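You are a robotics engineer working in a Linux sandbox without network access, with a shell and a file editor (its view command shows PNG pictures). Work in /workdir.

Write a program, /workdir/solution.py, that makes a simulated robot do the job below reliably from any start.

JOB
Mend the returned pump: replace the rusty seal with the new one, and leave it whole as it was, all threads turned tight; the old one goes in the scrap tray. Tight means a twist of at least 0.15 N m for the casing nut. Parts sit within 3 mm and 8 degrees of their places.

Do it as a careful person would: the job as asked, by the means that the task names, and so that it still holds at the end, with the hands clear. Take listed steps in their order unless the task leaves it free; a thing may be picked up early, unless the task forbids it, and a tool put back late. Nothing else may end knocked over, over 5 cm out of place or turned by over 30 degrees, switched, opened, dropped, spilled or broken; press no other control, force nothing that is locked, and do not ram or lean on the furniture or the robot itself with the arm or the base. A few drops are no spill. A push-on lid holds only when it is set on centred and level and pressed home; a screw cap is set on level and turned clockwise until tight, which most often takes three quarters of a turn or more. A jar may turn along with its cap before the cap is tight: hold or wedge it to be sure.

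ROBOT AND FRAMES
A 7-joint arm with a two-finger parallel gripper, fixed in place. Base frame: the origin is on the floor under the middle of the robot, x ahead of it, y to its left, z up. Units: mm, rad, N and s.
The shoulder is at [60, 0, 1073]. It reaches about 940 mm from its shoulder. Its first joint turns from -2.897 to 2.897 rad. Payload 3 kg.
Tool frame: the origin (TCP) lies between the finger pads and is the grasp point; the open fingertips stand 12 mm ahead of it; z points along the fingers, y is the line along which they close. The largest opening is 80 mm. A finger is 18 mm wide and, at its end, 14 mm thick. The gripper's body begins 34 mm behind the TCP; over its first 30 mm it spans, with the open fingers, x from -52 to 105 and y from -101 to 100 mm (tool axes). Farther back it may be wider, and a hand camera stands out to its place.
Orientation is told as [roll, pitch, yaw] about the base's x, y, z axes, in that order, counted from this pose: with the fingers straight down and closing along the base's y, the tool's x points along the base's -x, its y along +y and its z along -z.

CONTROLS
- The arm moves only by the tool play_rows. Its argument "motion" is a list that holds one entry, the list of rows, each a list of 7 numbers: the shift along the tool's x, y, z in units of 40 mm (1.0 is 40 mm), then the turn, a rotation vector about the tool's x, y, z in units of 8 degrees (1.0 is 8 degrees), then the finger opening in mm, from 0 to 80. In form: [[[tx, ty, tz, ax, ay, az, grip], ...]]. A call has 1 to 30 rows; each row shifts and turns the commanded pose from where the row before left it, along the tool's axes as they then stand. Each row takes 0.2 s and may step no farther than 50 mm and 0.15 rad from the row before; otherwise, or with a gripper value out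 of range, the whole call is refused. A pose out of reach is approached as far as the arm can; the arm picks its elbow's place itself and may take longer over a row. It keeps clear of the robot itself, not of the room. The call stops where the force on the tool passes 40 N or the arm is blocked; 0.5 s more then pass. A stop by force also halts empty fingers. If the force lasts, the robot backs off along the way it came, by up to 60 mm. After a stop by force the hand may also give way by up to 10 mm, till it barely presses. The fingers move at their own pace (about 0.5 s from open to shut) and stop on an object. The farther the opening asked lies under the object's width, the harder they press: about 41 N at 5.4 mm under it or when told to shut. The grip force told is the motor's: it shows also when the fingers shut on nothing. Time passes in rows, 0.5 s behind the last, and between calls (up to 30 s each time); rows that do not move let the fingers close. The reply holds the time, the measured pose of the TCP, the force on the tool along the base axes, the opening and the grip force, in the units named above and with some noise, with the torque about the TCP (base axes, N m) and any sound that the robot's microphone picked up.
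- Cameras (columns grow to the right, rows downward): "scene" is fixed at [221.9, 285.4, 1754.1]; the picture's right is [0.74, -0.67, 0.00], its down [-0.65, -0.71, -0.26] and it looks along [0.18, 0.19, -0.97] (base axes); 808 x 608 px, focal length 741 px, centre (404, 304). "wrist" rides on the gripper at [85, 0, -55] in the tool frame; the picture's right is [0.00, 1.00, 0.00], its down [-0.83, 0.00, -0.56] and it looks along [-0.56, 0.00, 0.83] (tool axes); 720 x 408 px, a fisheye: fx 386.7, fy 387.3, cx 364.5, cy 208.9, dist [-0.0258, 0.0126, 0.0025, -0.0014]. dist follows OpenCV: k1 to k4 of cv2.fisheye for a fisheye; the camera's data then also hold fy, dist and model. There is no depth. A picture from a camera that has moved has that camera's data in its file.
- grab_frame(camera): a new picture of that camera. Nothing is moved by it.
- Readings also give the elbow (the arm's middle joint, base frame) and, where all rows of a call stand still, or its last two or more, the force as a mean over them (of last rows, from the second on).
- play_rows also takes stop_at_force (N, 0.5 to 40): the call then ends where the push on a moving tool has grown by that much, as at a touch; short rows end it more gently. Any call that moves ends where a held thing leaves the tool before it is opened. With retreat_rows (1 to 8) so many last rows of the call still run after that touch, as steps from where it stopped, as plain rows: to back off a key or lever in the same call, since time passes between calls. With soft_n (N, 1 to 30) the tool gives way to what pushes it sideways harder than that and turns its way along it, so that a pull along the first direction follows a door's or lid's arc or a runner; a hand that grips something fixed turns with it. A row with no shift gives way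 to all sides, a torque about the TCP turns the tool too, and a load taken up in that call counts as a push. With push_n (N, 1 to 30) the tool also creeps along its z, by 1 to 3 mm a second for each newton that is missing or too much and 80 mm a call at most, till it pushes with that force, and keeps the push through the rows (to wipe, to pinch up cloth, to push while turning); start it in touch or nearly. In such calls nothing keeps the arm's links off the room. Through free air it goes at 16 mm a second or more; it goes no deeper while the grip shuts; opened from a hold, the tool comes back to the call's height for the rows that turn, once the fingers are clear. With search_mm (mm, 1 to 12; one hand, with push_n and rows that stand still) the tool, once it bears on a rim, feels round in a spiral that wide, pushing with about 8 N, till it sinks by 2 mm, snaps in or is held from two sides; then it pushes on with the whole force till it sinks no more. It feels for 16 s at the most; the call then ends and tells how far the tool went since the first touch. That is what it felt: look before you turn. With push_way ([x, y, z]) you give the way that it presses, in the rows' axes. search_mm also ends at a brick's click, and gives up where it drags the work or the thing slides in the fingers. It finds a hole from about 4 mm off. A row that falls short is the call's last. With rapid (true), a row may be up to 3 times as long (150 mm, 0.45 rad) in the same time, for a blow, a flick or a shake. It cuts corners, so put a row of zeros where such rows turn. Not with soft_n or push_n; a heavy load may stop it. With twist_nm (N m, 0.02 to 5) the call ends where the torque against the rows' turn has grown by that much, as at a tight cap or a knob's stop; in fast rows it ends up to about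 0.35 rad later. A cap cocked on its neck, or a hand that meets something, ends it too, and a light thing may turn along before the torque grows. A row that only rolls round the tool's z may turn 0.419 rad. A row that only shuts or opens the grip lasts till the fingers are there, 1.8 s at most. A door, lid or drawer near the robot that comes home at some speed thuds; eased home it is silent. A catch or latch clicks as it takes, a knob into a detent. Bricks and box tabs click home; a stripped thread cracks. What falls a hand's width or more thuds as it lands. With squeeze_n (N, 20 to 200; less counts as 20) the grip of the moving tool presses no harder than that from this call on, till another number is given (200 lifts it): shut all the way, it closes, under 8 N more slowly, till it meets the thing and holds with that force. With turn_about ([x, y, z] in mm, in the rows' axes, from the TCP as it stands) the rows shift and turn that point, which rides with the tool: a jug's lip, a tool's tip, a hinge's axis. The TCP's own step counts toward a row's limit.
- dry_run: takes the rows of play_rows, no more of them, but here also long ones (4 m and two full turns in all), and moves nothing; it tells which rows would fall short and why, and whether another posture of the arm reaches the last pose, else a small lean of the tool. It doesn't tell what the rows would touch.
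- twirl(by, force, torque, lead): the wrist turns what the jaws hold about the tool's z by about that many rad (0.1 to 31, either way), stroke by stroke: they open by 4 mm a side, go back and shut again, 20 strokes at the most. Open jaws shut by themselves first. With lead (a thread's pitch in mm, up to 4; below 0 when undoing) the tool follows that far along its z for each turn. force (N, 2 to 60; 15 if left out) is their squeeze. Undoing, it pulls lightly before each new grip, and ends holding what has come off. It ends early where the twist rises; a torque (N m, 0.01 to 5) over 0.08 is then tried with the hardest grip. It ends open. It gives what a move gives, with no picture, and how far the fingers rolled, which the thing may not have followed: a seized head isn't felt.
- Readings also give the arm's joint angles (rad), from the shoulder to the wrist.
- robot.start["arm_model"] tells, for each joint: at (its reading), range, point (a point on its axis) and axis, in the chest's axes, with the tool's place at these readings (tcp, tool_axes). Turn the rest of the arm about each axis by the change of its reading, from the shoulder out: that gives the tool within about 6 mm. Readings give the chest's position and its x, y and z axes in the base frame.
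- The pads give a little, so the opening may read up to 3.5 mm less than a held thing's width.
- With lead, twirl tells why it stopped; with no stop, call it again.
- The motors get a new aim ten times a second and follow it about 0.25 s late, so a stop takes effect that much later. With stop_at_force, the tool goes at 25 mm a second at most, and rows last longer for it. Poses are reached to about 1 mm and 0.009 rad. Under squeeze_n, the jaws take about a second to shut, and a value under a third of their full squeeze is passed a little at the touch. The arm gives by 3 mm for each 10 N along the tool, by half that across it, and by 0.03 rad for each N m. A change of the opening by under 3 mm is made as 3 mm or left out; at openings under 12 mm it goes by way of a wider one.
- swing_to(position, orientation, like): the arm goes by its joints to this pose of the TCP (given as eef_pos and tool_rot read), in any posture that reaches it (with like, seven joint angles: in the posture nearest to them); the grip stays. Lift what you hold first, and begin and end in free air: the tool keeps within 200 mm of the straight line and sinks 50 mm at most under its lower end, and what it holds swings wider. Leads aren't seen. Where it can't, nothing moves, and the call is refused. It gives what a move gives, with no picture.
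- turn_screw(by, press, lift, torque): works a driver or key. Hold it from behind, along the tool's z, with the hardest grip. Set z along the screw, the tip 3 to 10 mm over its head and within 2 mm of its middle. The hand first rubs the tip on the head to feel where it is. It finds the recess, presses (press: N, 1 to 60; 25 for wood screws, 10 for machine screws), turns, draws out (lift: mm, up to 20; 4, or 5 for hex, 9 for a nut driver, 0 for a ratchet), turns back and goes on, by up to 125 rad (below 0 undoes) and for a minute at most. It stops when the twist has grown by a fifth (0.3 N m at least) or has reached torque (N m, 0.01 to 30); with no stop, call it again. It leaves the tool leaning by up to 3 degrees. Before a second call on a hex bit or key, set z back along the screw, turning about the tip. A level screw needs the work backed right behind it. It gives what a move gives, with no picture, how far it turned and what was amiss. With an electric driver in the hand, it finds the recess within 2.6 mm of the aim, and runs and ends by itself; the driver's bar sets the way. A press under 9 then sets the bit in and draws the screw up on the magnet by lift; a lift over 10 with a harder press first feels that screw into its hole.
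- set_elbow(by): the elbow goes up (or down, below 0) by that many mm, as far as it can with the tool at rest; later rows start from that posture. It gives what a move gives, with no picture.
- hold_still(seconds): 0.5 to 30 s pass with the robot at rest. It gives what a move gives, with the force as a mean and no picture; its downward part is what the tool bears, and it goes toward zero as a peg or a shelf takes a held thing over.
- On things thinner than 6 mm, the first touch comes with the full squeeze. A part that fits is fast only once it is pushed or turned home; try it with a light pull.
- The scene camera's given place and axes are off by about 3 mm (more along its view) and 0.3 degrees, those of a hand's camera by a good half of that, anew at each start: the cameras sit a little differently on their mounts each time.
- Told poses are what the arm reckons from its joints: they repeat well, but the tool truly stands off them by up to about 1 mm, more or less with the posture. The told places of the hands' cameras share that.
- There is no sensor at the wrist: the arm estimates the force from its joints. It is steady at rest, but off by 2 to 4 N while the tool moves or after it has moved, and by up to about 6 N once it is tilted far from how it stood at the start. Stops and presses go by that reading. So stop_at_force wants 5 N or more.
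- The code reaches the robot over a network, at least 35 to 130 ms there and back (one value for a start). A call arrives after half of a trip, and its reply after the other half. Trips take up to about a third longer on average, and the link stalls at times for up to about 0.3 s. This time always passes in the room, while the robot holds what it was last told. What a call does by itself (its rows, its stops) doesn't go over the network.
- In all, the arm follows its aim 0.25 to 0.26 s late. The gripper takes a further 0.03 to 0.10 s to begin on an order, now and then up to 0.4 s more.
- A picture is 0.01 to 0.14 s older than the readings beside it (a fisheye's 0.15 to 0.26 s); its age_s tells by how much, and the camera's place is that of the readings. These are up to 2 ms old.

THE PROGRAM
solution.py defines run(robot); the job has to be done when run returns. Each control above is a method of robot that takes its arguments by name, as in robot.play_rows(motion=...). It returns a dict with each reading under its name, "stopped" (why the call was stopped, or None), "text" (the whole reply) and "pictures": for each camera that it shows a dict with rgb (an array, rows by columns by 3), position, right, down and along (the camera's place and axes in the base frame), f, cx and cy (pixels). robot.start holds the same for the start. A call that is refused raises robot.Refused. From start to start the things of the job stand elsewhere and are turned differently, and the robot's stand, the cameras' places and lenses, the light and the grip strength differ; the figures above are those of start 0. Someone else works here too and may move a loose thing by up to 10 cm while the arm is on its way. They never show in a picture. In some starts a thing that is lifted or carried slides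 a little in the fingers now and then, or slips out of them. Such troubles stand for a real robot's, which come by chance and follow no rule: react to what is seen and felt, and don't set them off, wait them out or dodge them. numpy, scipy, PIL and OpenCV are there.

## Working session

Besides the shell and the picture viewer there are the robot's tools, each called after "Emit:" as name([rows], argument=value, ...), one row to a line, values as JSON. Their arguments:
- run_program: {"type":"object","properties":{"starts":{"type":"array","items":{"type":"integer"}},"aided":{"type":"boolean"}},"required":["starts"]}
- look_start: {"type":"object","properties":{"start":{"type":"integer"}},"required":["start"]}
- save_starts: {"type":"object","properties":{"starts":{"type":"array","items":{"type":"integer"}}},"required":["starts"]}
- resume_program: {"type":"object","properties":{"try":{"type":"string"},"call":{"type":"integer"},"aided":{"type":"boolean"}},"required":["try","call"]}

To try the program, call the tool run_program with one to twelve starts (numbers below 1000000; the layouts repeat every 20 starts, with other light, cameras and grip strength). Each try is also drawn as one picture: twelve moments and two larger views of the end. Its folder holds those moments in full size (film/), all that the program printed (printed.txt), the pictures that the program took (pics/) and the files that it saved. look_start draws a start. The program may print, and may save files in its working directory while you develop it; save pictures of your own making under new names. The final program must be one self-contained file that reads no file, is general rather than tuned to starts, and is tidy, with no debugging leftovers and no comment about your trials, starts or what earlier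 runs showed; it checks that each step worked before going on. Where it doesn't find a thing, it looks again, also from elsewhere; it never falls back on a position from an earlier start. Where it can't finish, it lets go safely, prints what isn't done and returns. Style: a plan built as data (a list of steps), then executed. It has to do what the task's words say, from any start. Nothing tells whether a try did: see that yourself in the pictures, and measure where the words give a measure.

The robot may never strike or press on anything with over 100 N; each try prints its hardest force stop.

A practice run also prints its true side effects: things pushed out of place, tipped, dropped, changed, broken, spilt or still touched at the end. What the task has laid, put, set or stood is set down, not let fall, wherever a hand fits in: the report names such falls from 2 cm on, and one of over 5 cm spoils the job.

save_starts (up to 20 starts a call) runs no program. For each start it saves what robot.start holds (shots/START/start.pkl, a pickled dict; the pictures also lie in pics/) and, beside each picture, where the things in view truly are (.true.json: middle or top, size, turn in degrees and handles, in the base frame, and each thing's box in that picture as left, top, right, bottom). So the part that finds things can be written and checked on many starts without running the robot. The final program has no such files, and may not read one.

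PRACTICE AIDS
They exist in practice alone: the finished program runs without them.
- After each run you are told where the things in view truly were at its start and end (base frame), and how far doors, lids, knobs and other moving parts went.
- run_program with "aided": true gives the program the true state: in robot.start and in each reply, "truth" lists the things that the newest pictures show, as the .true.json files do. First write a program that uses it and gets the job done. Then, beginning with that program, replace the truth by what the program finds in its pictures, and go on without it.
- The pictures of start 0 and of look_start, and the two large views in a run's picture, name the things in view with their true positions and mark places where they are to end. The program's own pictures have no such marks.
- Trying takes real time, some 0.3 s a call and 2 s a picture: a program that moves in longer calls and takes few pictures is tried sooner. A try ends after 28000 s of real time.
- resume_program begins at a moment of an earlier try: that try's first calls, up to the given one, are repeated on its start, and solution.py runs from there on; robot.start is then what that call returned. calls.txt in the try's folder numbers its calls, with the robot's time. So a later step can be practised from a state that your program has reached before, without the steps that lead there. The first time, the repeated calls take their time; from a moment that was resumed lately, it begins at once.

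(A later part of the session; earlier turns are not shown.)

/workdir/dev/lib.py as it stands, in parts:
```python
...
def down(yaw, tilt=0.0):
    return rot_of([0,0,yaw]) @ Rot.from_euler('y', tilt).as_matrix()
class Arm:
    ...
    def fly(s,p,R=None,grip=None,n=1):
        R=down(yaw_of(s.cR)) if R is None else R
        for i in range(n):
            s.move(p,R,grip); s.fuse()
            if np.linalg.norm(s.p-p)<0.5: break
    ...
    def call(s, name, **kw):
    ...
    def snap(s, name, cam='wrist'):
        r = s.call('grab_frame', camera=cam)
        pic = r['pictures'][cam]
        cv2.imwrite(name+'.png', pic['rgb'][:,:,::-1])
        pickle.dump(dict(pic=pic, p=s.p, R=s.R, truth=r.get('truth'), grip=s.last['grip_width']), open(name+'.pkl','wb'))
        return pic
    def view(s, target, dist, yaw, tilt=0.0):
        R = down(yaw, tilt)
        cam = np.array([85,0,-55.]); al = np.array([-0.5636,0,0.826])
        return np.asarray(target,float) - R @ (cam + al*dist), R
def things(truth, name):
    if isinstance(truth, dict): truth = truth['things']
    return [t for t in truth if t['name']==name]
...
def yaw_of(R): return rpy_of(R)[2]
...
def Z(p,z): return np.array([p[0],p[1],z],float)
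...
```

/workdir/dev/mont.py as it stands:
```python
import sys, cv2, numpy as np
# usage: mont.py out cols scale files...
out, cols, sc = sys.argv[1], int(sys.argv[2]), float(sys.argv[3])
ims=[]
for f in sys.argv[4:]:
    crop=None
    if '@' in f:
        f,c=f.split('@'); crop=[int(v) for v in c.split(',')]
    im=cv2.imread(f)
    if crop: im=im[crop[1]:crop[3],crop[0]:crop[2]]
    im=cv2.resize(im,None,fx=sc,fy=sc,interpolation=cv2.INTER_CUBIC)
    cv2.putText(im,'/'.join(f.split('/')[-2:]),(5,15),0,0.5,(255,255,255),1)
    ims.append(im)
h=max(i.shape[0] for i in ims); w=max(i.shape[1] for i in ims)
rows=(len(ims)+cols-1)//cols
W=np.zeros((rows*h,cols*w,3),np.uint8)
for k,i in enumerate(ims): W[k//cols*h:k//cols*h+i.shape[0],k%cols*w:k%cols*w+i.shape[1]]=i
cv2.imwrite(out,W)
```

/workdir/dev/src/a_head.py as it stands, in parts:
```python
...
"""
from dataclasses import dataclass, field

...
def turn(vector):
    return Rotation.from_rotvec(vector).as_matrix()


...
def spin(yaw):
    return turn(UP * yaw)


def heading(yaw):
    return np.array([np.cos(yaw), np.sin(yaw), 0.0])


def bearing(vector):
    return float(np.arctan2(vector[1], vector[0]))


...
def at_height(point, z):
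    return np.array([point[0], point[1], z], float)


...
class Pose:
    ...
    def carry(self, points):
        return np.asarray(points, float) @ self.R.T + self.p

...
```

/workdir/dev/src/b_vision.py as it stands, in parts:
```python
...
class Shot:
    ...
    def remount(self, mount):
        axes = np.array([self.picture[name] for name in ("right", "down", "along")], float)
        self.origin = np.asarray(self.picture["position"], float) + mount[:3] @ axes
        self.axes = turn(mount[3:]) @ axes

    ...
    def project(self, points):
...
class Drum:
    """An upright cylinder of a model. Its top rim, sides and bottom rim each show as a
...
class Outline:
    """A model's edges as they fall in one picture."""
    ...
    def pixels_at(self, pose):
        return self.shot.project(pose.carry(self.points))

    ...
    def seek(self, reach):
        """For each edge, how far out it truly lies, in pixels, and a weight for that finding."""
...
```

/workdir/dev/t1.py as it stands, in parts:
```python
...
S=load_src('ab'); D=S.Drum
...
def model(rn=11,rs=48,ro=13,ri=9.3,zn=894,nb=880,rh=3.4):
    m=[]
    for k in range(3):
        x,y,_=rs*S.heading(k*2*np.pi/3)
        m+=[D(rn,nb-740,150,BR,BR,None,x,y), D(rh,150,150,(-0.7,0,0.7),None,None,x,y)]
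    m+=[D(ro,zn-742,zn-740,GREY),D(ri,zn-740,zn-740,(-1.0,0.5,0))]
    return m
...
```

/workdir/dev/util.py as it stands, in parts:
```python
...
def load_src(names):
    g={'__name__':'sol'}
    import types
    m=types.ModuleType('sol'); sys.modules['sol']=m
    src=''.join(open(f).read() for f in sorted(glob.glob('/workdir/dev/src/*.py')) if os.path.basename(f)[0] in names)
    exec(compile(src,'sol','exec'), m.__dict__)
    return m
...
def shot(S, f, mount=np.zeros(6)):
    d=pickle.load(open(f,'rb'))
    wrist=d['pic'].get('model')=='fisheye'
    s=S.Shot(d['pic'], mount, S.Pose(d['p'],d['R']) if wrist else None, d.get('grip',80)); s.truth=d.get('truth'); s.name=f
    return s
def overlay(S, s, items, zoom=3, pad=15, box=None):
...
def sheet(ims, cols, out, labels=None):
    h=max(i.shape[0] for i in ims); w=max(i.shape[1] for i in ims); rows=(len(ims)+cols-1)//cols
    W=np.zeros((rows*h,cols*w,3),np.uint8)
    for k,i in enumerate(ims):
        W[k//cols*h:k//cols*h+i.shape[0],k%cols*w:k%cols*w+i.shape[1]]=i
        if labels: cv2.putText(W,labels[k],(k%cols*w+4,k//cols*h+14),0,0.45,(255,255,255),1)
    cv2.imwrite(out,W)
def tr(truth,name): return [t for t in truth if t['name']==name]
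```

View /tmp/m.png

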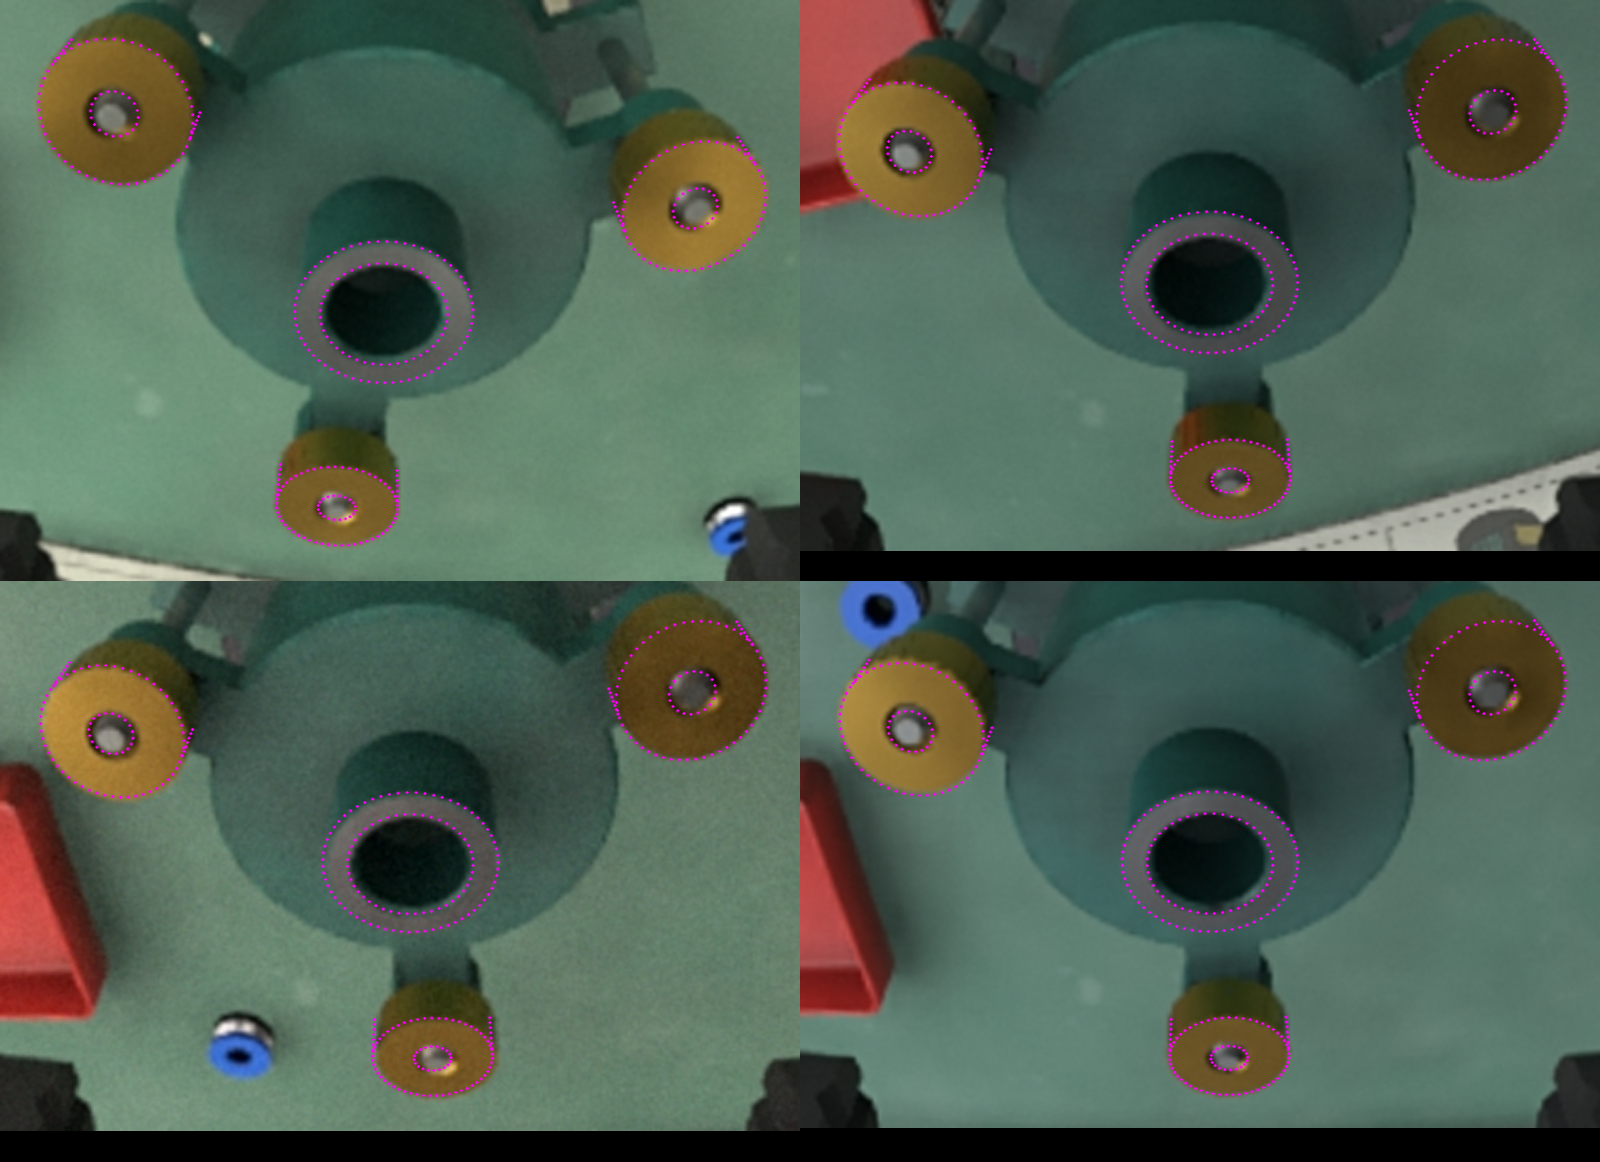

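```bash
cd /workdir; sed -i 's/^        print(.#./        LOG.write(" ".join(map(str,("#"/; s/list(r.get(.pictures.,{}) or {}))$/list(r.get("pictures",{}) or {}))))+"\\n")/; s/^        print(.    ., tx)/        LOG.write("     "+tx+"\\n"); LOG.flush()/; s/^DOWN = /LOG=open("log.txt","w")\nDOWN = /' dev/lib.py; grep -n LOG dev/lib.py
cat > dev/e17.py <<'EOF'
def run(robot):
    a = Arm(robot)
    nuts=[np.array(t['centre'],float) for t in things(a.truth,'casing nut')]
    c=np.mean(nuts,0); az=np.arctan2(c[1],c[0]-60)
    a.fly(Z(c,1100),down(az))
    k=0
    def both():
        nonlocal k
        a.snap('u%d'%k); a.call('hold_still',seconds=0.5); a.snap('v%d'%k); k+=1
    for z,ys in ((950,(-1.4,0,1.57,3.0)),(1010,(3.0,1.57,0,-1.4))):
        for y in ys:
            cur=yaw_of(a.cR); tgt=az+y
            a.fly(Z(c,z),down(tgt)); both()
    for y in (-1.4,0,1.57):
        a.fly(*a.view(Z(c,890),190,az+y,0.5)); both()
EOF
cat dev/lib.py dev/e17.py > solution.py; python3 -c "import ast;ast.parse(open('solution.py').read())"
```

```text
3:LOG=open("log.txt","w")
32:        LOG.write(" ".join(map(str,("#",s.n,name,{k:v for k,v in kw.items() if k!='motion'}, 'rows', len(kw['motion'][0]) if 'motion' in kw else '', '%.1fs'%(time.time()-t0), list(r.get("pictures",{}) or {}))))+"\n")
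35:        LOG.write("     "+tx+"\n"); LOG.flush()
```

Emit:
run_program(starts=[0,6,15,19], aided=true)

```text
start 0: the program ran to its end; ended at 45 s after 45 calls; force stops 0; side effects: none; picture: runs/020_start0/film.png
truly, at the start (base frame, mm): new seal middle [388.0, 747.0, 747.0], turned 158.0 degrees; casing cover middle [390.0, 475.0, 862.0], turned -45.0 degrees; casing nut middle [416.0, 501.0, 883.0], turned -45.0 degrees; casing nut middle [335.0, 479.0, 883.0], turned -45.0 degrees; casing nut middle [394.0, 420.0, 883.0], turned -45.0 degrees; scrap top [601.0, 403.0, 744.0], turned -45.0 degrees
truly, at the end (base frame, mm): new seal middle [388.0, 747.0, 747.0], turned 158.0 degrees; casing cover middle [390.0, 475.0, 862.0], turned -45.0 degrees; casing nut middle [416.0, 501.0, 883.0], turned -45.0 degrees; casing nut middle [335.0, 479.0, 883.0], turned -45.0 degrees; casing nut middle [394.0, 420.0, 883.0], turned -45.0 degrees; scrap top [601.0, 403.0, 744.0], turned -45.0 degrees; returned pump middle [382.0, 467.0, 818.0], turned -45.0 degrees; scrap tray middle [601.0, 403.0, 754.0], turned -45.0 degrees; seal change leaflet middle [680.0, 691.0, 873.0], turned -46.0 degrees

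start 6: the program ran to its end; ended at 44 s after 45 calls; force stops 0; side effects: none; picture: runs/020_start6/film.png
truly, at the start (base frame, mm): new seal middle [748.0, -130.0, 747.0], turned 151.0 degrees; casing cover middle [561.0, -40.0, 862.0], turned -90.0 degrees; casing nut middle [598.0, -40.0, 883.0], turned -90.0 degrees; casing nut middle [526.0, 2.0, 883.0], turned -90.0 degrees; casing nut middle [526.0, -82.0, 883.0], turned -90.0 degrees; scrap top [660.0, -240.0, 744.0], turned -90.0 degrees; returned pump middle [550.0, -40.0, 818.0], turned -90.0 degrees; scrap tray middle [660.0, -240.0, 754.0], turned -90.0 degrees
truly, at the end (base frame, mm): new seal middle [748.0, -130.0, 747.0], turned 151.0 degrees; casing cover middle [561.0, -40.0, 862.0], turned -90.0 degrees; casing nut middle [598.0, -40.0, 883.0], turned -90.0 degrees; casing nut middle [526.0, 2.0, 883.0], turned -90.0 degrees; casing nut middle [526.0, -82.0, 883.0], turned -90.0 degrees; scrap top [660.0, -240.0, 744.0], turned -90.0 degrees; returned pump middle [550.0, -40.0, 818.0], turned -90.0 degrees; scrap tray middle [660.0, -240.0, 754.0], turned -90.0 degrees; seal change leaflet middle [938.0, -72.0, 873.0], turned -91.0 degrees

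start 15: the program ran to its end; ended at 47 s after 45 calls; force stops 0; side effects: none; picture: runs/020_start15/film.png
truly, at the start (base frame, mm): new seal middle [597.0, 331.0, 747.0], turned -11.0 degrees; casing cover middle [531.0, 404.0, 862.0], turned -45.0 degrees; casing nut middle [557.0, 430.0, 883.0], turned -45.0 degrees; casing nut middle [477.0, 409.0, 883.0], turned -45.0 degrees; casing nut middle [536.0, 350.0, 883.0], turned -45.0 degrees; scrap top [742.0, 333.0, 744.0], turned -45.0 degrees; returned pump middle [523.0, 396.0, 818.0], turned -45.0 degrees
truly, at the end (base frame, mm): new seal middle [597.0, 331.0, 747.0], turned -11.0 degrees; casing cover middle [531.0, 404.0, 862.0], turned -45.0 degrees; casing nut middle [557.0, 430.0, 883.0], turned -45.0 degrees; casing nut middle [477.0, 409.0, 883.0], turned -45.0 degrees; casing nut middle [536.0, 350.0, 883.0], turned -45.0 degrees; scrap top [742.0, 333.0, 744.0], turned -45.0 degrees; returned pump middle [523.0, 396.0, 818.0], turned -45.0 degrees; scrap tray middle [742.0, 333.0, 754.0], turned -45.0 degrees; seal change leaflet middle [801.0, 646.0, 873.0], turned -48.0 degrees

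start 19: the program ran to its end; ended at 47 s after 45 calls; force stops 0; side effects: none; picture: runs/020_start19/film.png
truly, at the start (base frame, mm): new seal middle [238.0, 534.0, 747.0], turned 18.0 degrees; casing cover middle [425.0, 439.0, 862.0], turned -45.0 degrees; casing nut middle [451.0, 465.0, 883.0], turned -45.0 degrees; casing nut middle [371.0, 444.0, 883.0], turned -45.0 degrees; casing nut middle [430.0, 385.0, 883.0], turned -45.0 degrees; scrap top [636.0, 368.0, 744.0], turned -45.0 degrees; returned pump middle [417.0, 431.0, 818.0], turned -45.0 degrees; scrap tray middle [636.0, 368.0, 754.0], turned -45.0 degrees; seal change leaflet middle [532.0, 711.0, 873.0], turned -29.0 degrees
truly, at the end (base frame, mm): new seal middle [238.0, 534.0, 747.0], turned 18.0 degrees; casing cover middle [425.0, 439.0, 862.0], turned -45.0 degrees; casing nut middle [451.0, 465.0, 883.0], turned -45.0 degrees; casing nut middle [371.0, 444.0, 883.0], turned -45.0 degrees; casing nut middle [430.0, 385.0, 883.0], turned -45.0 degrees; scrap top [636.0, 368.0, 744.0], turned -45.0 degrees; returned pump middle [417.0, 431.0, 818.0], turned -45.0 degrees; seal change leaflet middle [532.0, 711.0, 873.0], turned -29.0 degrees; scrap tray middle [636.0, 368.0, 754.0], turned -45.0 degrees
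```

```bash
cd /workdir; cat > dev/t2.py <<'EOF'
exec(open('/workdir/dev/t1.py').read().split('ims=[]')[0])
from scipy.optimize import least_squares
for st in (0,6,15,19):
  for tag in 'uv':
    shots=[shot(S,f'runs/020_start{st}/{tag}{k}.pkl') for k in range(11)]
    nuts=np.array([t['centre'] for t in tr(shots[0].truth,'casing nut')]); c=nuts.mean(0)
    pose=S.Pose(S.at_height(c,740),S.spin(S.bearing(nuts[0]-c)))
    mount=np.zeros(6)
    p,met=S.fit(shots,model(),pose,(3,3,2,0,0,.03),mount=mount,reaches=(8,6,4,3,2,1.5,1.5,1.5))
    E=[]
    for s in shots:
        q,m=S.fit([s],model(),p,(3,3,2,0,0,.03)); E.append([*(q.p-p.p),np.degrees(q.yaw-p.yaw)])
    print(st,tag,p.p,round(np.degrees(p.yaw),2),round(met,2),mount,'rms',np.sqrt(np.mean(np.square(E),0)))
  # with intrinsics
  L=[S.Outline(s,model(),p) for s in shots]; M=[l.seek(1.5) for l in L]
  def res(x,use):
    x=x*use
    out=[]
    P=S.Pose(p.p+x[:3],S.turn(x[3:6]*.01)@p.R)
    for s,l,(m,w) in zip(shots,L,M):
        s.remount(mount+x[6:12]*[1,1,1,.01,.01,.01]); s.focal=np.array([386.7,387.3])*(1+.01*x[12]); s.centre=np.array([364.5,208.9])+x[13:15]
        out.append((np.sum((l.pixels_at(P)-l.pixels)*l.normals,1)-m)*np.sqrt(w))
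    return np.concatenate(out+[x*0.01])
  for use in ([1,1,1,0,0,1]+[1]*6+[0,0,0],[1]*12+[0,0,0],[1]*13+[0,0],[1]*15):
    r=least_squares(res,np.zeros(15),args=(np.array(use),),loss='soft_l1',f_scale=0.5); print('   ',round(r.cost,1),round(np.std(r.fun),3),r.x)
EOF
python3 dev/t2.py
```

```text
0 u [382.785 466.375 738.626] 45.5 0.63 [-0.131 -1.061  0.513  0.002 -0.008  0.006] rms [0.372 0.265 0.403 0.235]
0 v [382.897 466.38  739.451] 45.2 0.75 [ 0.336 -0.984  0.009  0.005 -0.005  0.002] rms [0.151 0.168 0.323 0.039]
    650.1 0.706 [-0.005  0.004 -0.009 -5.025  2.089  0.131 -0.133  0.005  0.001 -0.002 -0.081  0.107  0.     0.     0.   ]
    646.1 0.703 [ 0.319 -0.315  0.007 -0.218 -0.22   0.122 -0.129  0.039  0.008 -0.019 -0.077  0.097  0.     0.     0.   ]
    645.4 0.702 [ 0.316 -0.296 -0.003 -0.206 -0.218  0.128 -0.128 -0.001  0.481  0.003 -0.079  0.102 -0.273  0.     0.   ]
    633.1 0.691 [  0.363  -0.329  -0.021  -0.228  -0.251   0.137  -0.131  -0.157   0.73   -3.427  -0.138   0.116  -0.398   0.234 -13.404]
6 u [549.845 -40.697 740.174] 1.24 0.7 [-0.429  0.267 -4.447  0.    -0.011  0.016] rms [0.497 0.424 0.33  0.061]
6 v [549.929 -40.529 739.652] -0.01 0.77 [ 1.427 -0.346 -3.789  0.003  0.001 -0.001] rms [0.096 0.156 0.275 0.04 ]
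    592.8 0.663 [-0.003 -0.004 -0.017  0.99  -0.916 -0.124  0.122 -0.015 -0.021  0.01   0.071 -0.099  0.     0.     0.   ]
    591.7 0.663 [-0.072 -0.243 -0.012 -0.163  0.046 -0.132  0.128  0.005 -0.028 -0.     0.075 -0.105  0.     0.     0.   ]
    590.8 0.661 [-0.051 -0.225 -0.025 -0.15   0.033 -0.13   0.118 -0.046  0.519  0.026  0.071 -0.104 -0.307  0.     0.   ]
    579.2 0.651 [ -0.094  -0.326  -0.039  -0.219   0.061  -0.146   0.135  -0.181   0.657  -3.334   0.212  -0.122  -0.374  -0.518 -13.096]
15 u [523.26  395.946 739.864] 44.17 0.68 [ 1.992  0.84  -0.613 -0.002  0.006 -0.012] rms [0.258 0.247 0.519 0.162]
15 v [523.284 395.985 739.779] 44.79 0.76 [ 0.314  0.028 -0.34   0.002 -0.003 -0.003] rms [0.104 0.083 0.297 0.042]
    612.0 0.676 [ 0.002 -0.001 -0.003  0.556  2.706 -0.109  0.096 -0.007 -0.011  0.006  0.058 -0.099  0.     0.     0.   ]
    610.3 0.676 [ 0.036 -0.298  0.013 -0.203 -0.023 -0.113  0.107  0.025 -0.017 -0.009  0.064 -0.104  0.     0.     0.   ]
    609.6 0.674 [ 0.039 -0.278  0.001 -0.19  -0.024 -0.114  0.102 -0.021  0.448  0.015  0.061 -0.105 -0.268  0.     0.   ]
    591.7 0.658 [  0.076  -0.336  -0.016  -0.232  -0.051  -0.14    0.138  -0.212   0.669  -3.979  -0.092  -0.127  -0.381   0.627 -15.643]
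19 u [416.888 431.03  740.283] 45.61 0.75 [-0.998 -1.125 -0.337  0.007 -0.01   0.01 ] rms [0.131 0.198 0.297 0.18 ]
19 v [416.881 430.967 739.882] 45.4 0.78 [-0.82  -1.26  -0.057  0.006 -0.009  0.006] rms [0.113 0.151 0.196 0.053]
    544.3 0.63 [ 0.002  0.005 -0.018  0.56   2.122  0.255 -0.218 -0.042 -0.011  0.024 -0.138  0.217  0.     0.     0.   ]
    543.4 0.629 [-0.104 -0.153 -0.016 -0.108  0.073  0.253 -0.216 -0.036 -0.011  0.021 -0.137  0.215  0.     0.     0.   ]
    542.5 0.627 [-0.108 -0.14  -0.025 -0.099  0.076  0.257 -0.219 -0.078  0.504  0.045 -0.142  0.218 -0.299  0.     0.   ]
    526.0 0.614 [ -0.078  -0.215  -0.039  -0.152   0.055   0.279  -0.246  -0.243   0.719  -3.616   0.398   0.269  -0.411  -2.058 -14.315]
```

```bash
cd /workdir; python3 dev/mont.py /tmp/m.png 3 2.2 runs/009_start19/empty.png@225,50,505,400 runs/008_start19/s_near.png@225,50,505,400 runs/008_start19/i_near.png@225,50,505,400 runs/009_start19/n0.png@225,50,505,400  runs/009_start19/g_cover.png@225,50,505,400 runs/006_start19/c0.png@220,50,500,400
```

```text
(no output)
```

View /tmp/m.png

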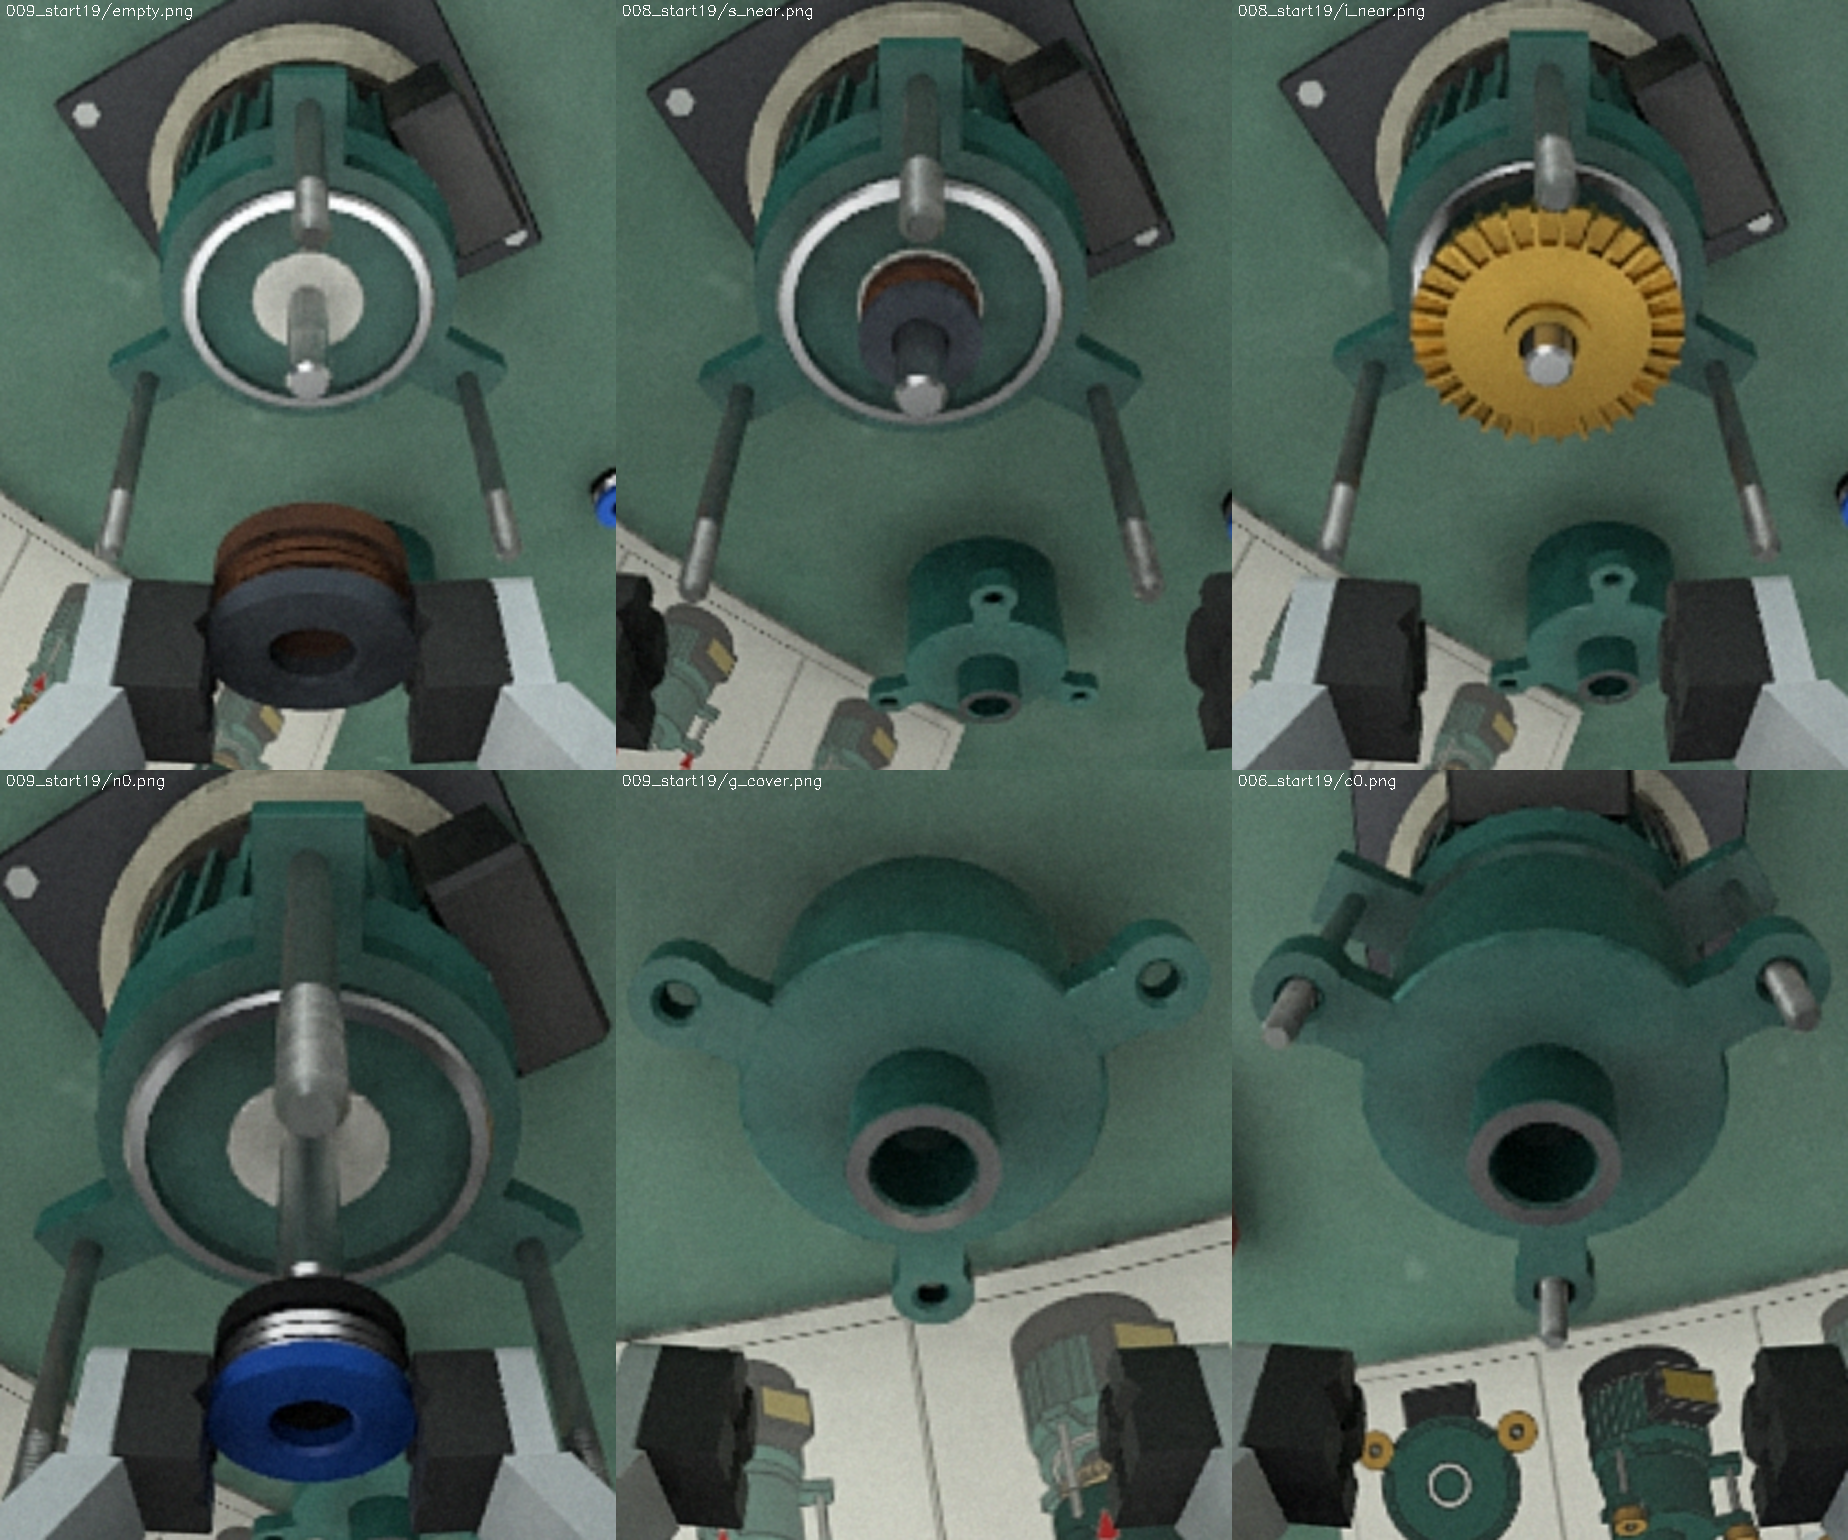

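```bash
cd /workdir; cat > dev/src/c_models.py <<'EOF'


# ------------------------------------------------------------------- models

BRASS, BLUE, METAL, LIGHT = (0.7, 0.0, -0.7), (-0.4, -0.4, 0.8), (1.0, -0.7, 0.2), (0.35, 0.35, 0.35)
STUD_CIRCLE, STUD_TIP, SHAFT_TIP = 48.0, 151.0, 124.0
STUD_WAYS = [heading(k * 2 * np.pi / 3) for k in range(3)]


def hole(radius, z, mix, **place):
    return Drum(radius, z, z, tuple(-value for value in mix), **place)


def raised(model, z, x=0.0, y=0.0):
    return [replace(drum, foot=drum.foot + z, top=drum.top + z, x=drum.x + x, y=drum.y + y) for drum in model]


def at_studs(model, z=0.0):
    return [drum for way in STUD_WAYS for drum in raised(model, z, *(STUD_CIRCLE * way[:2]))]


def unseen(model):
    """The same model as something that only hides what is behind it."""
    return [replace(drum, rim=None, sides=None, base=None) for drum in model]


NUT = [Drum(7.0, 0, 3), Drum(11.0, 3, 14, BRASS, BRASS, BRASS), hole(3.6, 14, BRASS)]
CLIP = [Drum(9.0, 0, 12, LIGHT, LIGHT, LIGHT)]
IMPELLER = [Drum(27.0, 0, 8, BRASS, BRASS, BRASS), Drum(9.0, 8, 11), hole(5.5, 11, BRASS)]
NEW_SEAL = [Drum(12.0, 0, 4, None, ANY, ANY), Drum(11.0, 4, 10), Drum(12.5, 10, 14, BLUE, BLUE, BLUE),
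            hole(5.3, 14, BLUE)]
OLD_SEAL = [Drum(12.0, 0, 4, None, ANY, ANY), Drum(11.0, 4, 10), Drum(12.5, 10, 14, ANY, ANY, ANY),
            hole(5.3, 14, ANY)]
COVER = [Drum(34.0, 0, 46, ANY, ANY, ANY), Drum(13.0, 46, 64, METAL), hole(9.3, 64, METAL),
         *at_studs([Drum(9.0, 38, 46, ANY, ANY, ANY), hole(4.0, 46, LIGHT)])]
BODY = [Drum(37.0, 10, 90), Drum(30.5, 90, 93, METAL), hole(27.5, 93, METAL),
        Drum(5.0, 90, SHAFT_TIP - 2, None, ANY),
        *at_studs([Drum(3.0, 85, 135, None, ANY), Drum(3.0, 135, STUD_TIP - 1, None, METAL),
                   Drum(2.2, STUD_TIP - 1, STUD_TIP, METAL)])]
EOF
sed -i 's/from dataclasses import dataclass, field/from dataclasses import dataclass, field, replace/' dev/src/a_head.py
cat >> dev/util.py <<'EOF'
def dims(S, cases, model, reach=3):
    """cases: list of (shot,pose). prints radial / height corrections for each edge of the model"""
    from dataclasses import replace
    groups={}
    for i,d in enumerate(model):
        for e in ('rim','sides','base'):
            if getattr(d,e) is not None: groups.setdefault((d.radius,d.foot,d.top,e,round(np.hypot(d.x,d.y))),[]).append(i)
    for (r,f,t,e,off),idx in groups.items():
        m=S.unseen(model)
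        for i in idx: m[i]=replace(m[i],**{e:getattr(model[i],e)})
        A=[];B=[];W=[]
        for s,p in cases:
            try: l=S.Outline(s,m,p)
            except ValueError: continue
            if not len(l.points): continue
            mis,w=l.seek(reach)
            C=np.array([[model[i].x,model[i].y,0] for i in idx]); d=l.points[:,None]-C; d[...,2]=0
            k=np.abs(np.linalg.norm(d,axis=2)-r).argmin(1); out=d[np.arange(len(k)),k]/r
            J=[np.sum((s.project(p.carry(l.points+0.01*v))-l.pixels)*l.normals,1)/0.01 for v in (out,S.UP)]
            A.append(np.array(J).T);B.append(mis);W.append(w)
        if not A: continue
        A,B,W=map(np.concatenate,(A,B,W)); x=np.zeros(2)
        for tol in (3,1.5,1,1,1):
            w=W/(1+((B-A@x)/tol)**2); x=np.linalg.solve(A.T@(w[:,None]*A)+np.eye(2)*1,A.T@(w*B))
        res=B-A@x
        print(f'  r={r} z={f}..{t} off={off} {e:5s} n={len(B)} dr={x[0]:+.2f} dz={x[1]:+.2f} w={W.mean():.2f} in1px={np.mean(W*(np.abs(res)<1))/W.mean():.2f} mad={np.median(np.abs(res)):.2f}')
def true_pose(S,t,yaw=None):
    return S.Pose(np.array([*t['centre'][:2],t['foot_top_z'][0]],float), S.spin(np.radians(t['yaw']+90)))
EOF
cat > dev/t3.py <<'EOF'
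import sys; sys.path.insert(0,'/workdir/dev')
from util import *
S=load_src('abc'); np.set_printoptions(precision=3,suppress=True,linewidth=200)
closed=S.at_studs(S.NUT,136)+S.raised(S.COVER,90)
cases=[]
for st in (0,6,15,19):
    shots=[shot(S,f'runs/020_start{st}/v{k}.pkl') for k in range(11)]
    nuts=np.array([t['centre'] for t in tr(shots[0].truth,'casing nut')]); c=nuts.mean(0)
    pose=S.Pose(S.at_height(c,740),S.spin(S.bearing(nuts[0]-c))); mount=np.zeros(6)
    p,met=S.fit(shots,closed,pose,(3,3,2,0,0,.03),mount=mount,reaches=(8,6,4,3,2,1.5,1.5,1.5))
    print(st,p.p,np.degrees(p.yaw),met,mount); cases+=[(s,p) for s in shots]
dims(S,cases,closed)
ims=[overlay(S,cases[1][0],[(closed,cases[1][1])],zoom=480)]
def go(title,files,model,name,play,yaw0=None):
    print(title); cs=[]
    for f in files:
        s=shot(S,'runs/'+f+'.pkl',mount)
        if name=='returned pump': q=S.Pose(p.p,S.spin(np.radians(47)))
        else:
            t=min(tr(s.truth,name),key=lambda t:np.linalg.norm(np.array(t['centre'])-s.hand.p)); q=true_pose(S,t)
        q2,met=S.fit([s],model,q,play,reaches=(6,4,3,2,1.5,1.5)); cs.append((s,q2)); print('   ',f,q2.p-q.p,round(np.degrees(q2.yaw),2),round(np.degrees(q2.tilt),1),round(met,2))
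    dims(S,cs,model)
    for s,q in cs[:2]: ims.append(overlay(S,s,[(model,q)],zoom=480))
go('body',['009_start19/empty','009_start19/n0','008_start19/s_near','008_start19/s_top'],S.BODY,'returned pump',(2,2,0,0,0,.03))
go('cover',['009_start19/g_cover','009_start19/h_cover','006_start19/c0','009_start19/c3'],S.COVER,'casing cover',(2,2,.5,0,0,.03))
go('imp',['009_start19/g_vaned','009_start19/h_vaned','008_start19/i_near','008_start19/i_top','008_start19/p_vaned'],S.IMPELLER,'vaned impeller',(2,2,.3,0,0,0))
go('clip',['009_start19/g_clip','009_start19/h_clip','008_start19/k1','008_start19/p_clip'],S.CLIP,'impeller clip',(2,2,.3,0,0,0))
go('new',['009_start19/g_new','009_start19/h_new','009_start19/n0'],S.NEW_SEAL,'new seal',(2,2,.3,0,0,0))
go('old',['009_start19/empty','009_start19/tray','008_start19/s_near'],S.OLD_SEAL,'rusty seal',(2,2,.3,0,0,0))
go('nut',['009_start19/g_clip','004_start19/a0'],S.NUT,'casing nut',(2,2,.3,0,0,0))
sheet(ims,4,'/tmp/m.png')
EOF
python3 dev/t3.py
```

```text
0 [382.908 466.383 739.542] 45.18849284731134 0.5753867748984112 [ 0.318 -0.772 -0.2    0.003 -0.005  0.002]
6 [549.934 -40.519 739.823] -0.09590373091693537 0.5994493453016573 [ 1.54  -0.1   -4.085  0.001  0.002 -0.003]
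15 [523.285 396.005 739.937] 44.77535223537161 0.5954671881124889 [ 0.34   0.283 -0.612  0.001 -0.003 -0.003]
19 [416.882 430.978 740.048] 45.51157013669325 0.6067826742520745 [-0.878 -1.023 -0.371  0.005 -0.009  0.008]
  r=11.0 z=139..150 off=48 rim   n=7260 dr=+0.23 dz=-0.25 w=0.91 in1px=0.96 mad=0.30
  r=11.0 z=139..150 off=48 sides n=2112 dr=+0.03 dz=+0.00 w=0.91 in1px=0.84 mad=0.44
  r=11.0 z=139..150 off=48 base  n=3555 dr=-0.37 dz=+0.37 w=0.75 in1px=0.75 mad=0.50
  r=3.6 z=150..150 off=48 rim   n=2640 dr=+0.08 dz=-0.41 w=0.89 in1px=0.85 mad=0.41
  r=34.0 z=90..136 off=0 rim   n=4320 dr=-0.20 dz=-0.62 w=0.66 in1px=0.60 mad=0.80
  r=34.0 z=90..136 off=0 sides n=2116 dr=-0.02 dz=+0.00 w=0.59 in1px=0.51 mad=0.91
  r=34.0 z=90..136 off=0 base  n=961 dr=+0.01 dz=+0.26 w=0.41 in1px=0.80 mad=0.39
  r=13.0 z=136..154 off=0 rim   n=2860 dr=-0.20 dz=+0.17 w=0.93 in1px=0.99 mad=0.25
  r=9.3 z=154..154 off=0 rim   n=2024 dr=-0.29 dz=+0.32 w=0.95 in1px=0.98 mad=0.27
  r=9.0 z=128.0..136.0 off=48 rim   n=354 dr=+1.00 dz=+2.75 w=0.65 in1px=0.87 mad=0.37
  r=9.0 z=128.0..136.0 off=48 sides n=216 dr=-0.11 dz=+0.00 w=0.78 in1px=0.82 mad=0.31
  r=9.0 z=128.0..136.0 off=48 base  n=1905 dr=-0.21 dz=-0.19 w=0.65 in1px=0.70 mad=0.59
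body
    009_start19/empty [ 0.177 -0.733  0.   ] 47.53 0.0 0.52
    009_start19/n0 [ 0.472 -0.956  0.   ] 47.5 0.0 0.52
    008_start19/s_near [ 0.515 -0.89   0.   ] 47.5 0.0 0.43
    008_start19/s_top [ 1.102 -0.692  0.   ] 47.37 0.0 0.56
  r=30.5 z=90..93 off=0 rim   n=381 dr=-0.41 dz=+0.11 w=0.89 in1px=0.75 mad=0.52
  r=27.5 z=93..93 off=0 rim   n=373 dr=-0.66 dz=+0.93 w=0.89 in1px=1.00 mad=0.19
  r=5.0 z=90..122.0 off=0 sides n=176 dr=-0.26 dz=+0.00 w=0.74 in1px=0.76 mad=0.52
  r=3.0 z=85.0..135.0 off=48 sides n=868 dr=-0.16 dz=+0.00 w=0.68 in1px=0.89 mad=0.29
  r=3.0 z=135.0..150.0 off=48 sides n=218 dr=-0.09 dz=-0.00 w=0.56 in1px=0.56 mad=1.20
  r=2.2 z=150.0..151.0 off=48 rim   n=160 dr=-0.20 dz=+0.29 w=0.46 in1px=0.70 mad=1.13
cover
    009_start19/g_cover [ 0.187 -0.474 -0.519] 48.27 0.0 0.09
    009_start19/h_cover [-1.08  -0.464  0.363] 49.15 0.0 0.13
    006_start19/c0 [-1.51  -1.803  1.199] 47.29 0.0 0.11
    009_start19/c3 [-0.237 -0.138  0.241] 48.52 0.0 0.09
  r=34.0 z=0..46 off=0 rim   n=283 dr=-0.03 dz=-0.18 w=0.21 in1px=0.37 mad=1.23
  r=34.0 z=0..46 off=0 sides n=272 dr=+0.25 dz=-0.00 w=0.17 in1px=0.33 mad=1.16
  r=34.0 z=0..46 off=0 base  n=165 dr=-0.12 dz=+0.27 w=0.15 in1px=0.29 mad=1.18
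  r=13.0 z=46..64 off=0 rim   n=204 dr=+0.01 dz=+0.15 w=0.09 in1px=0.35 mad=1.70
  r=9.3 z=64..64 off=0 rim   n=181 dr=-0.05 dz=+0.09 w=0.19 in1px=0.50 mad=1.53
  r=9.0 z=38.0..46.0 off=48 rim   n=450 dr=+0.09 dz=-0.04 w=0.34 in1px=0.42 mad=1.20
  r=9.0 z=38.0..46.0 off=48 sides n=120 dr=+0.12 dz=+0.00 w=0.36 in1px=0.56 mad=0.99
  r=9.0 z=38.0..46.0 off=48 base  n=215 dr=+0.27 dz=-0.18 w=0.40 in1px=0.39 mad=1.38
  r=4.0 z=46.0..46.0 off=48 rim   n=200 dr=+0.23 dz=+0.04 w=0.18 in1px=0.40 mad=1.59
imp
    009_start19/g_vaned [ 0.802 -1.01   0.105] 48.0 0.0 0.3
    009_start19/h_vaned [ 0.122 -0.458  0.181] 48.0 0.0 0.1
    008_start19/i_near [ 1.611 -2.553  0.443] 47.0 0.0 0.38
    008_start19/i_top [ 0.234 -0.665  0.496] 47.0 0.0 0.37
    008_start19/p_vaned [ 0.856 -3.276  0.43 ] 48.0 0.0 0.44
  r=27.0 z=0..8 off=0 rim   n=485 dr=+0.47 dz=-0.18 w=0.71 in1px=0.74 mad=0.69
  r=27.0 z=0..8 off=0 sides n=42 dr=+0.08 dz=+0.00 w=0.79 in1px=0.81 mad=0.52
  r=27.0 z=0..8 off=0 base  n=168 dr=-0.37 dz=+0.69 w=0.46 in1px=0.41 mad=1.77
  r=5.5 z=11..11 off=0 rim   n=135 dr=-0.01 dz=+0.80 w=0.65 in1px=0.70 mad=0.85
clip
    009_start19/g_clip [ 0.011 -0.895 -0.123] 47.0 0.0 0.78
    009_start19/h_clip [ 0.065 -0.918 -0.2  ] 47.0 0.0 0.36
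    008_start19/k1 [-0.113  0.101 -0.032] 47.0 0.0 0.34
    008_start19/p_clip [-0.064 -1.274 -0.237] 47.0 0.0 0.68
  r=9.0 z=0..12 off=0 rim   n=148 dr=-0.03 dz=-0.35 w=0.76 in1px=0.90 mad=0.36
  r=9.0 z=0..12 off=0 sides n=36 dr=-0.12 dz=-0.00 w=0.90 in1px=0.79 mad=0.29
  r=9.0 z=0..12 off=0 base  n=75 dr=-0.40 dz=-0.29 w=0.93 in1px=0.94 mad=0.47
new
    009_start19/g_new [0.42  0.293 0.152] 108.0 0.0 0.58
    009_start19/h_new [ 0.281 -0.55   0.464] 108.0 0.0 0.45
    009_start19/n0 [ 0.003 -1.384  0.513] 108.0 0.0 0.42
  r=12.0 z=0..4 off=0 sides n=9 dr=-0.07 dz=+0.00 w=0.94 in1px=0.89 mad=0.63
  r=12.0 z=0..4 off=0 base  n=86 dr=+0.35 dz=+0.14 w=0.94 in1px=0.92 mad=0.32
  r=12.5 z=10..14 off=0 rim   n=147 dr=+0.11 dz=+0.13 w=0.57 in1px=0.91 mad=0.32
  r=12.5 z=10..14 off=0 sides n=6 dr=+0.02 dz=+0.00 w=0.93 in1px=1.00 mad=0.12
  r=12.5 z=10..14 off=0 base  n=73 dr=-0.06 dz=+0.59 w=0.90 in1px=1.00 mad=0.21
  r=5.3 z=14..14 off=0 rim   n=78 dr=-0.20 dz=-0.44 w=0.66 in1px=0.91 mad=0.33
old
    009_start19/empty [ 0.037 -1.283  0.289] 47.0 0.0 0.38
    009_start19/tray [-0.239 -0.536  0.214] 48.0 0.0 0.68
    008_start19/s_near [-0.335 -1.25   0.038] 47.0 0.0 0.42
  r=12.0 z=0..4 off=0 sides n=13 dr=+0.33 dz=-0.00 w=0.86 in1px=0.95 mad=0.15
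  r=12.0 z=0..4 off=0 base  n=87 dr=+0.28 dz=-0.01 w=0.87 in1px=0.98 mad=0.38
  r=12.5 z=10..14 off=0 rim   n=166 dr=+0.04 dz=+0.13 w=0.68 in1px=0.85 mad=0.34
  r=12.5 z=10..14 off=0 sides n=12 dr=-0.01 dz=+0.00 w=0.56 in1px=0.95 mad=0.22
  r=12.5 z=10..14 off=0 base  n=82 dr=+0.01 dz=+0.51 w=0.70 in1px=0.77 mad=0.58
  r=5.3 z=14..14 off=0 rim   n=78 dr=-0.10 dz=-0.55 w=0.73 in1px=0.86 mad=0.36
nut
    009_start19/g_clip [-0.585  0.42   0.063] 127.0 0.0 0.6
    004_start19/a0 [ 0.051  0.356 -0.095] 45.0 0.0 0.38
  r=11.0 z=3..14 off=0 rim   n=110 dr=+0.15 dz=-0.20 w=0.66 in1px=0.98 mad=0.20
  r=11.0 z=3..14 off=0 sides n=32 dr=+0.05 dz=+0.00 w=0.72 in1px=0.89 mad=0.28
  r=11.0 z=3..14 off=0 base  n=56 dr=-0.05 dz=+0.69 w=0.68 in1px=1.00 mad=0.22
  r=3.6 z=14..14 off=0 rim   n=40 dr=-0.24 dz=-0.83 w=0.72 in1px=0.84 mad=0.42
```

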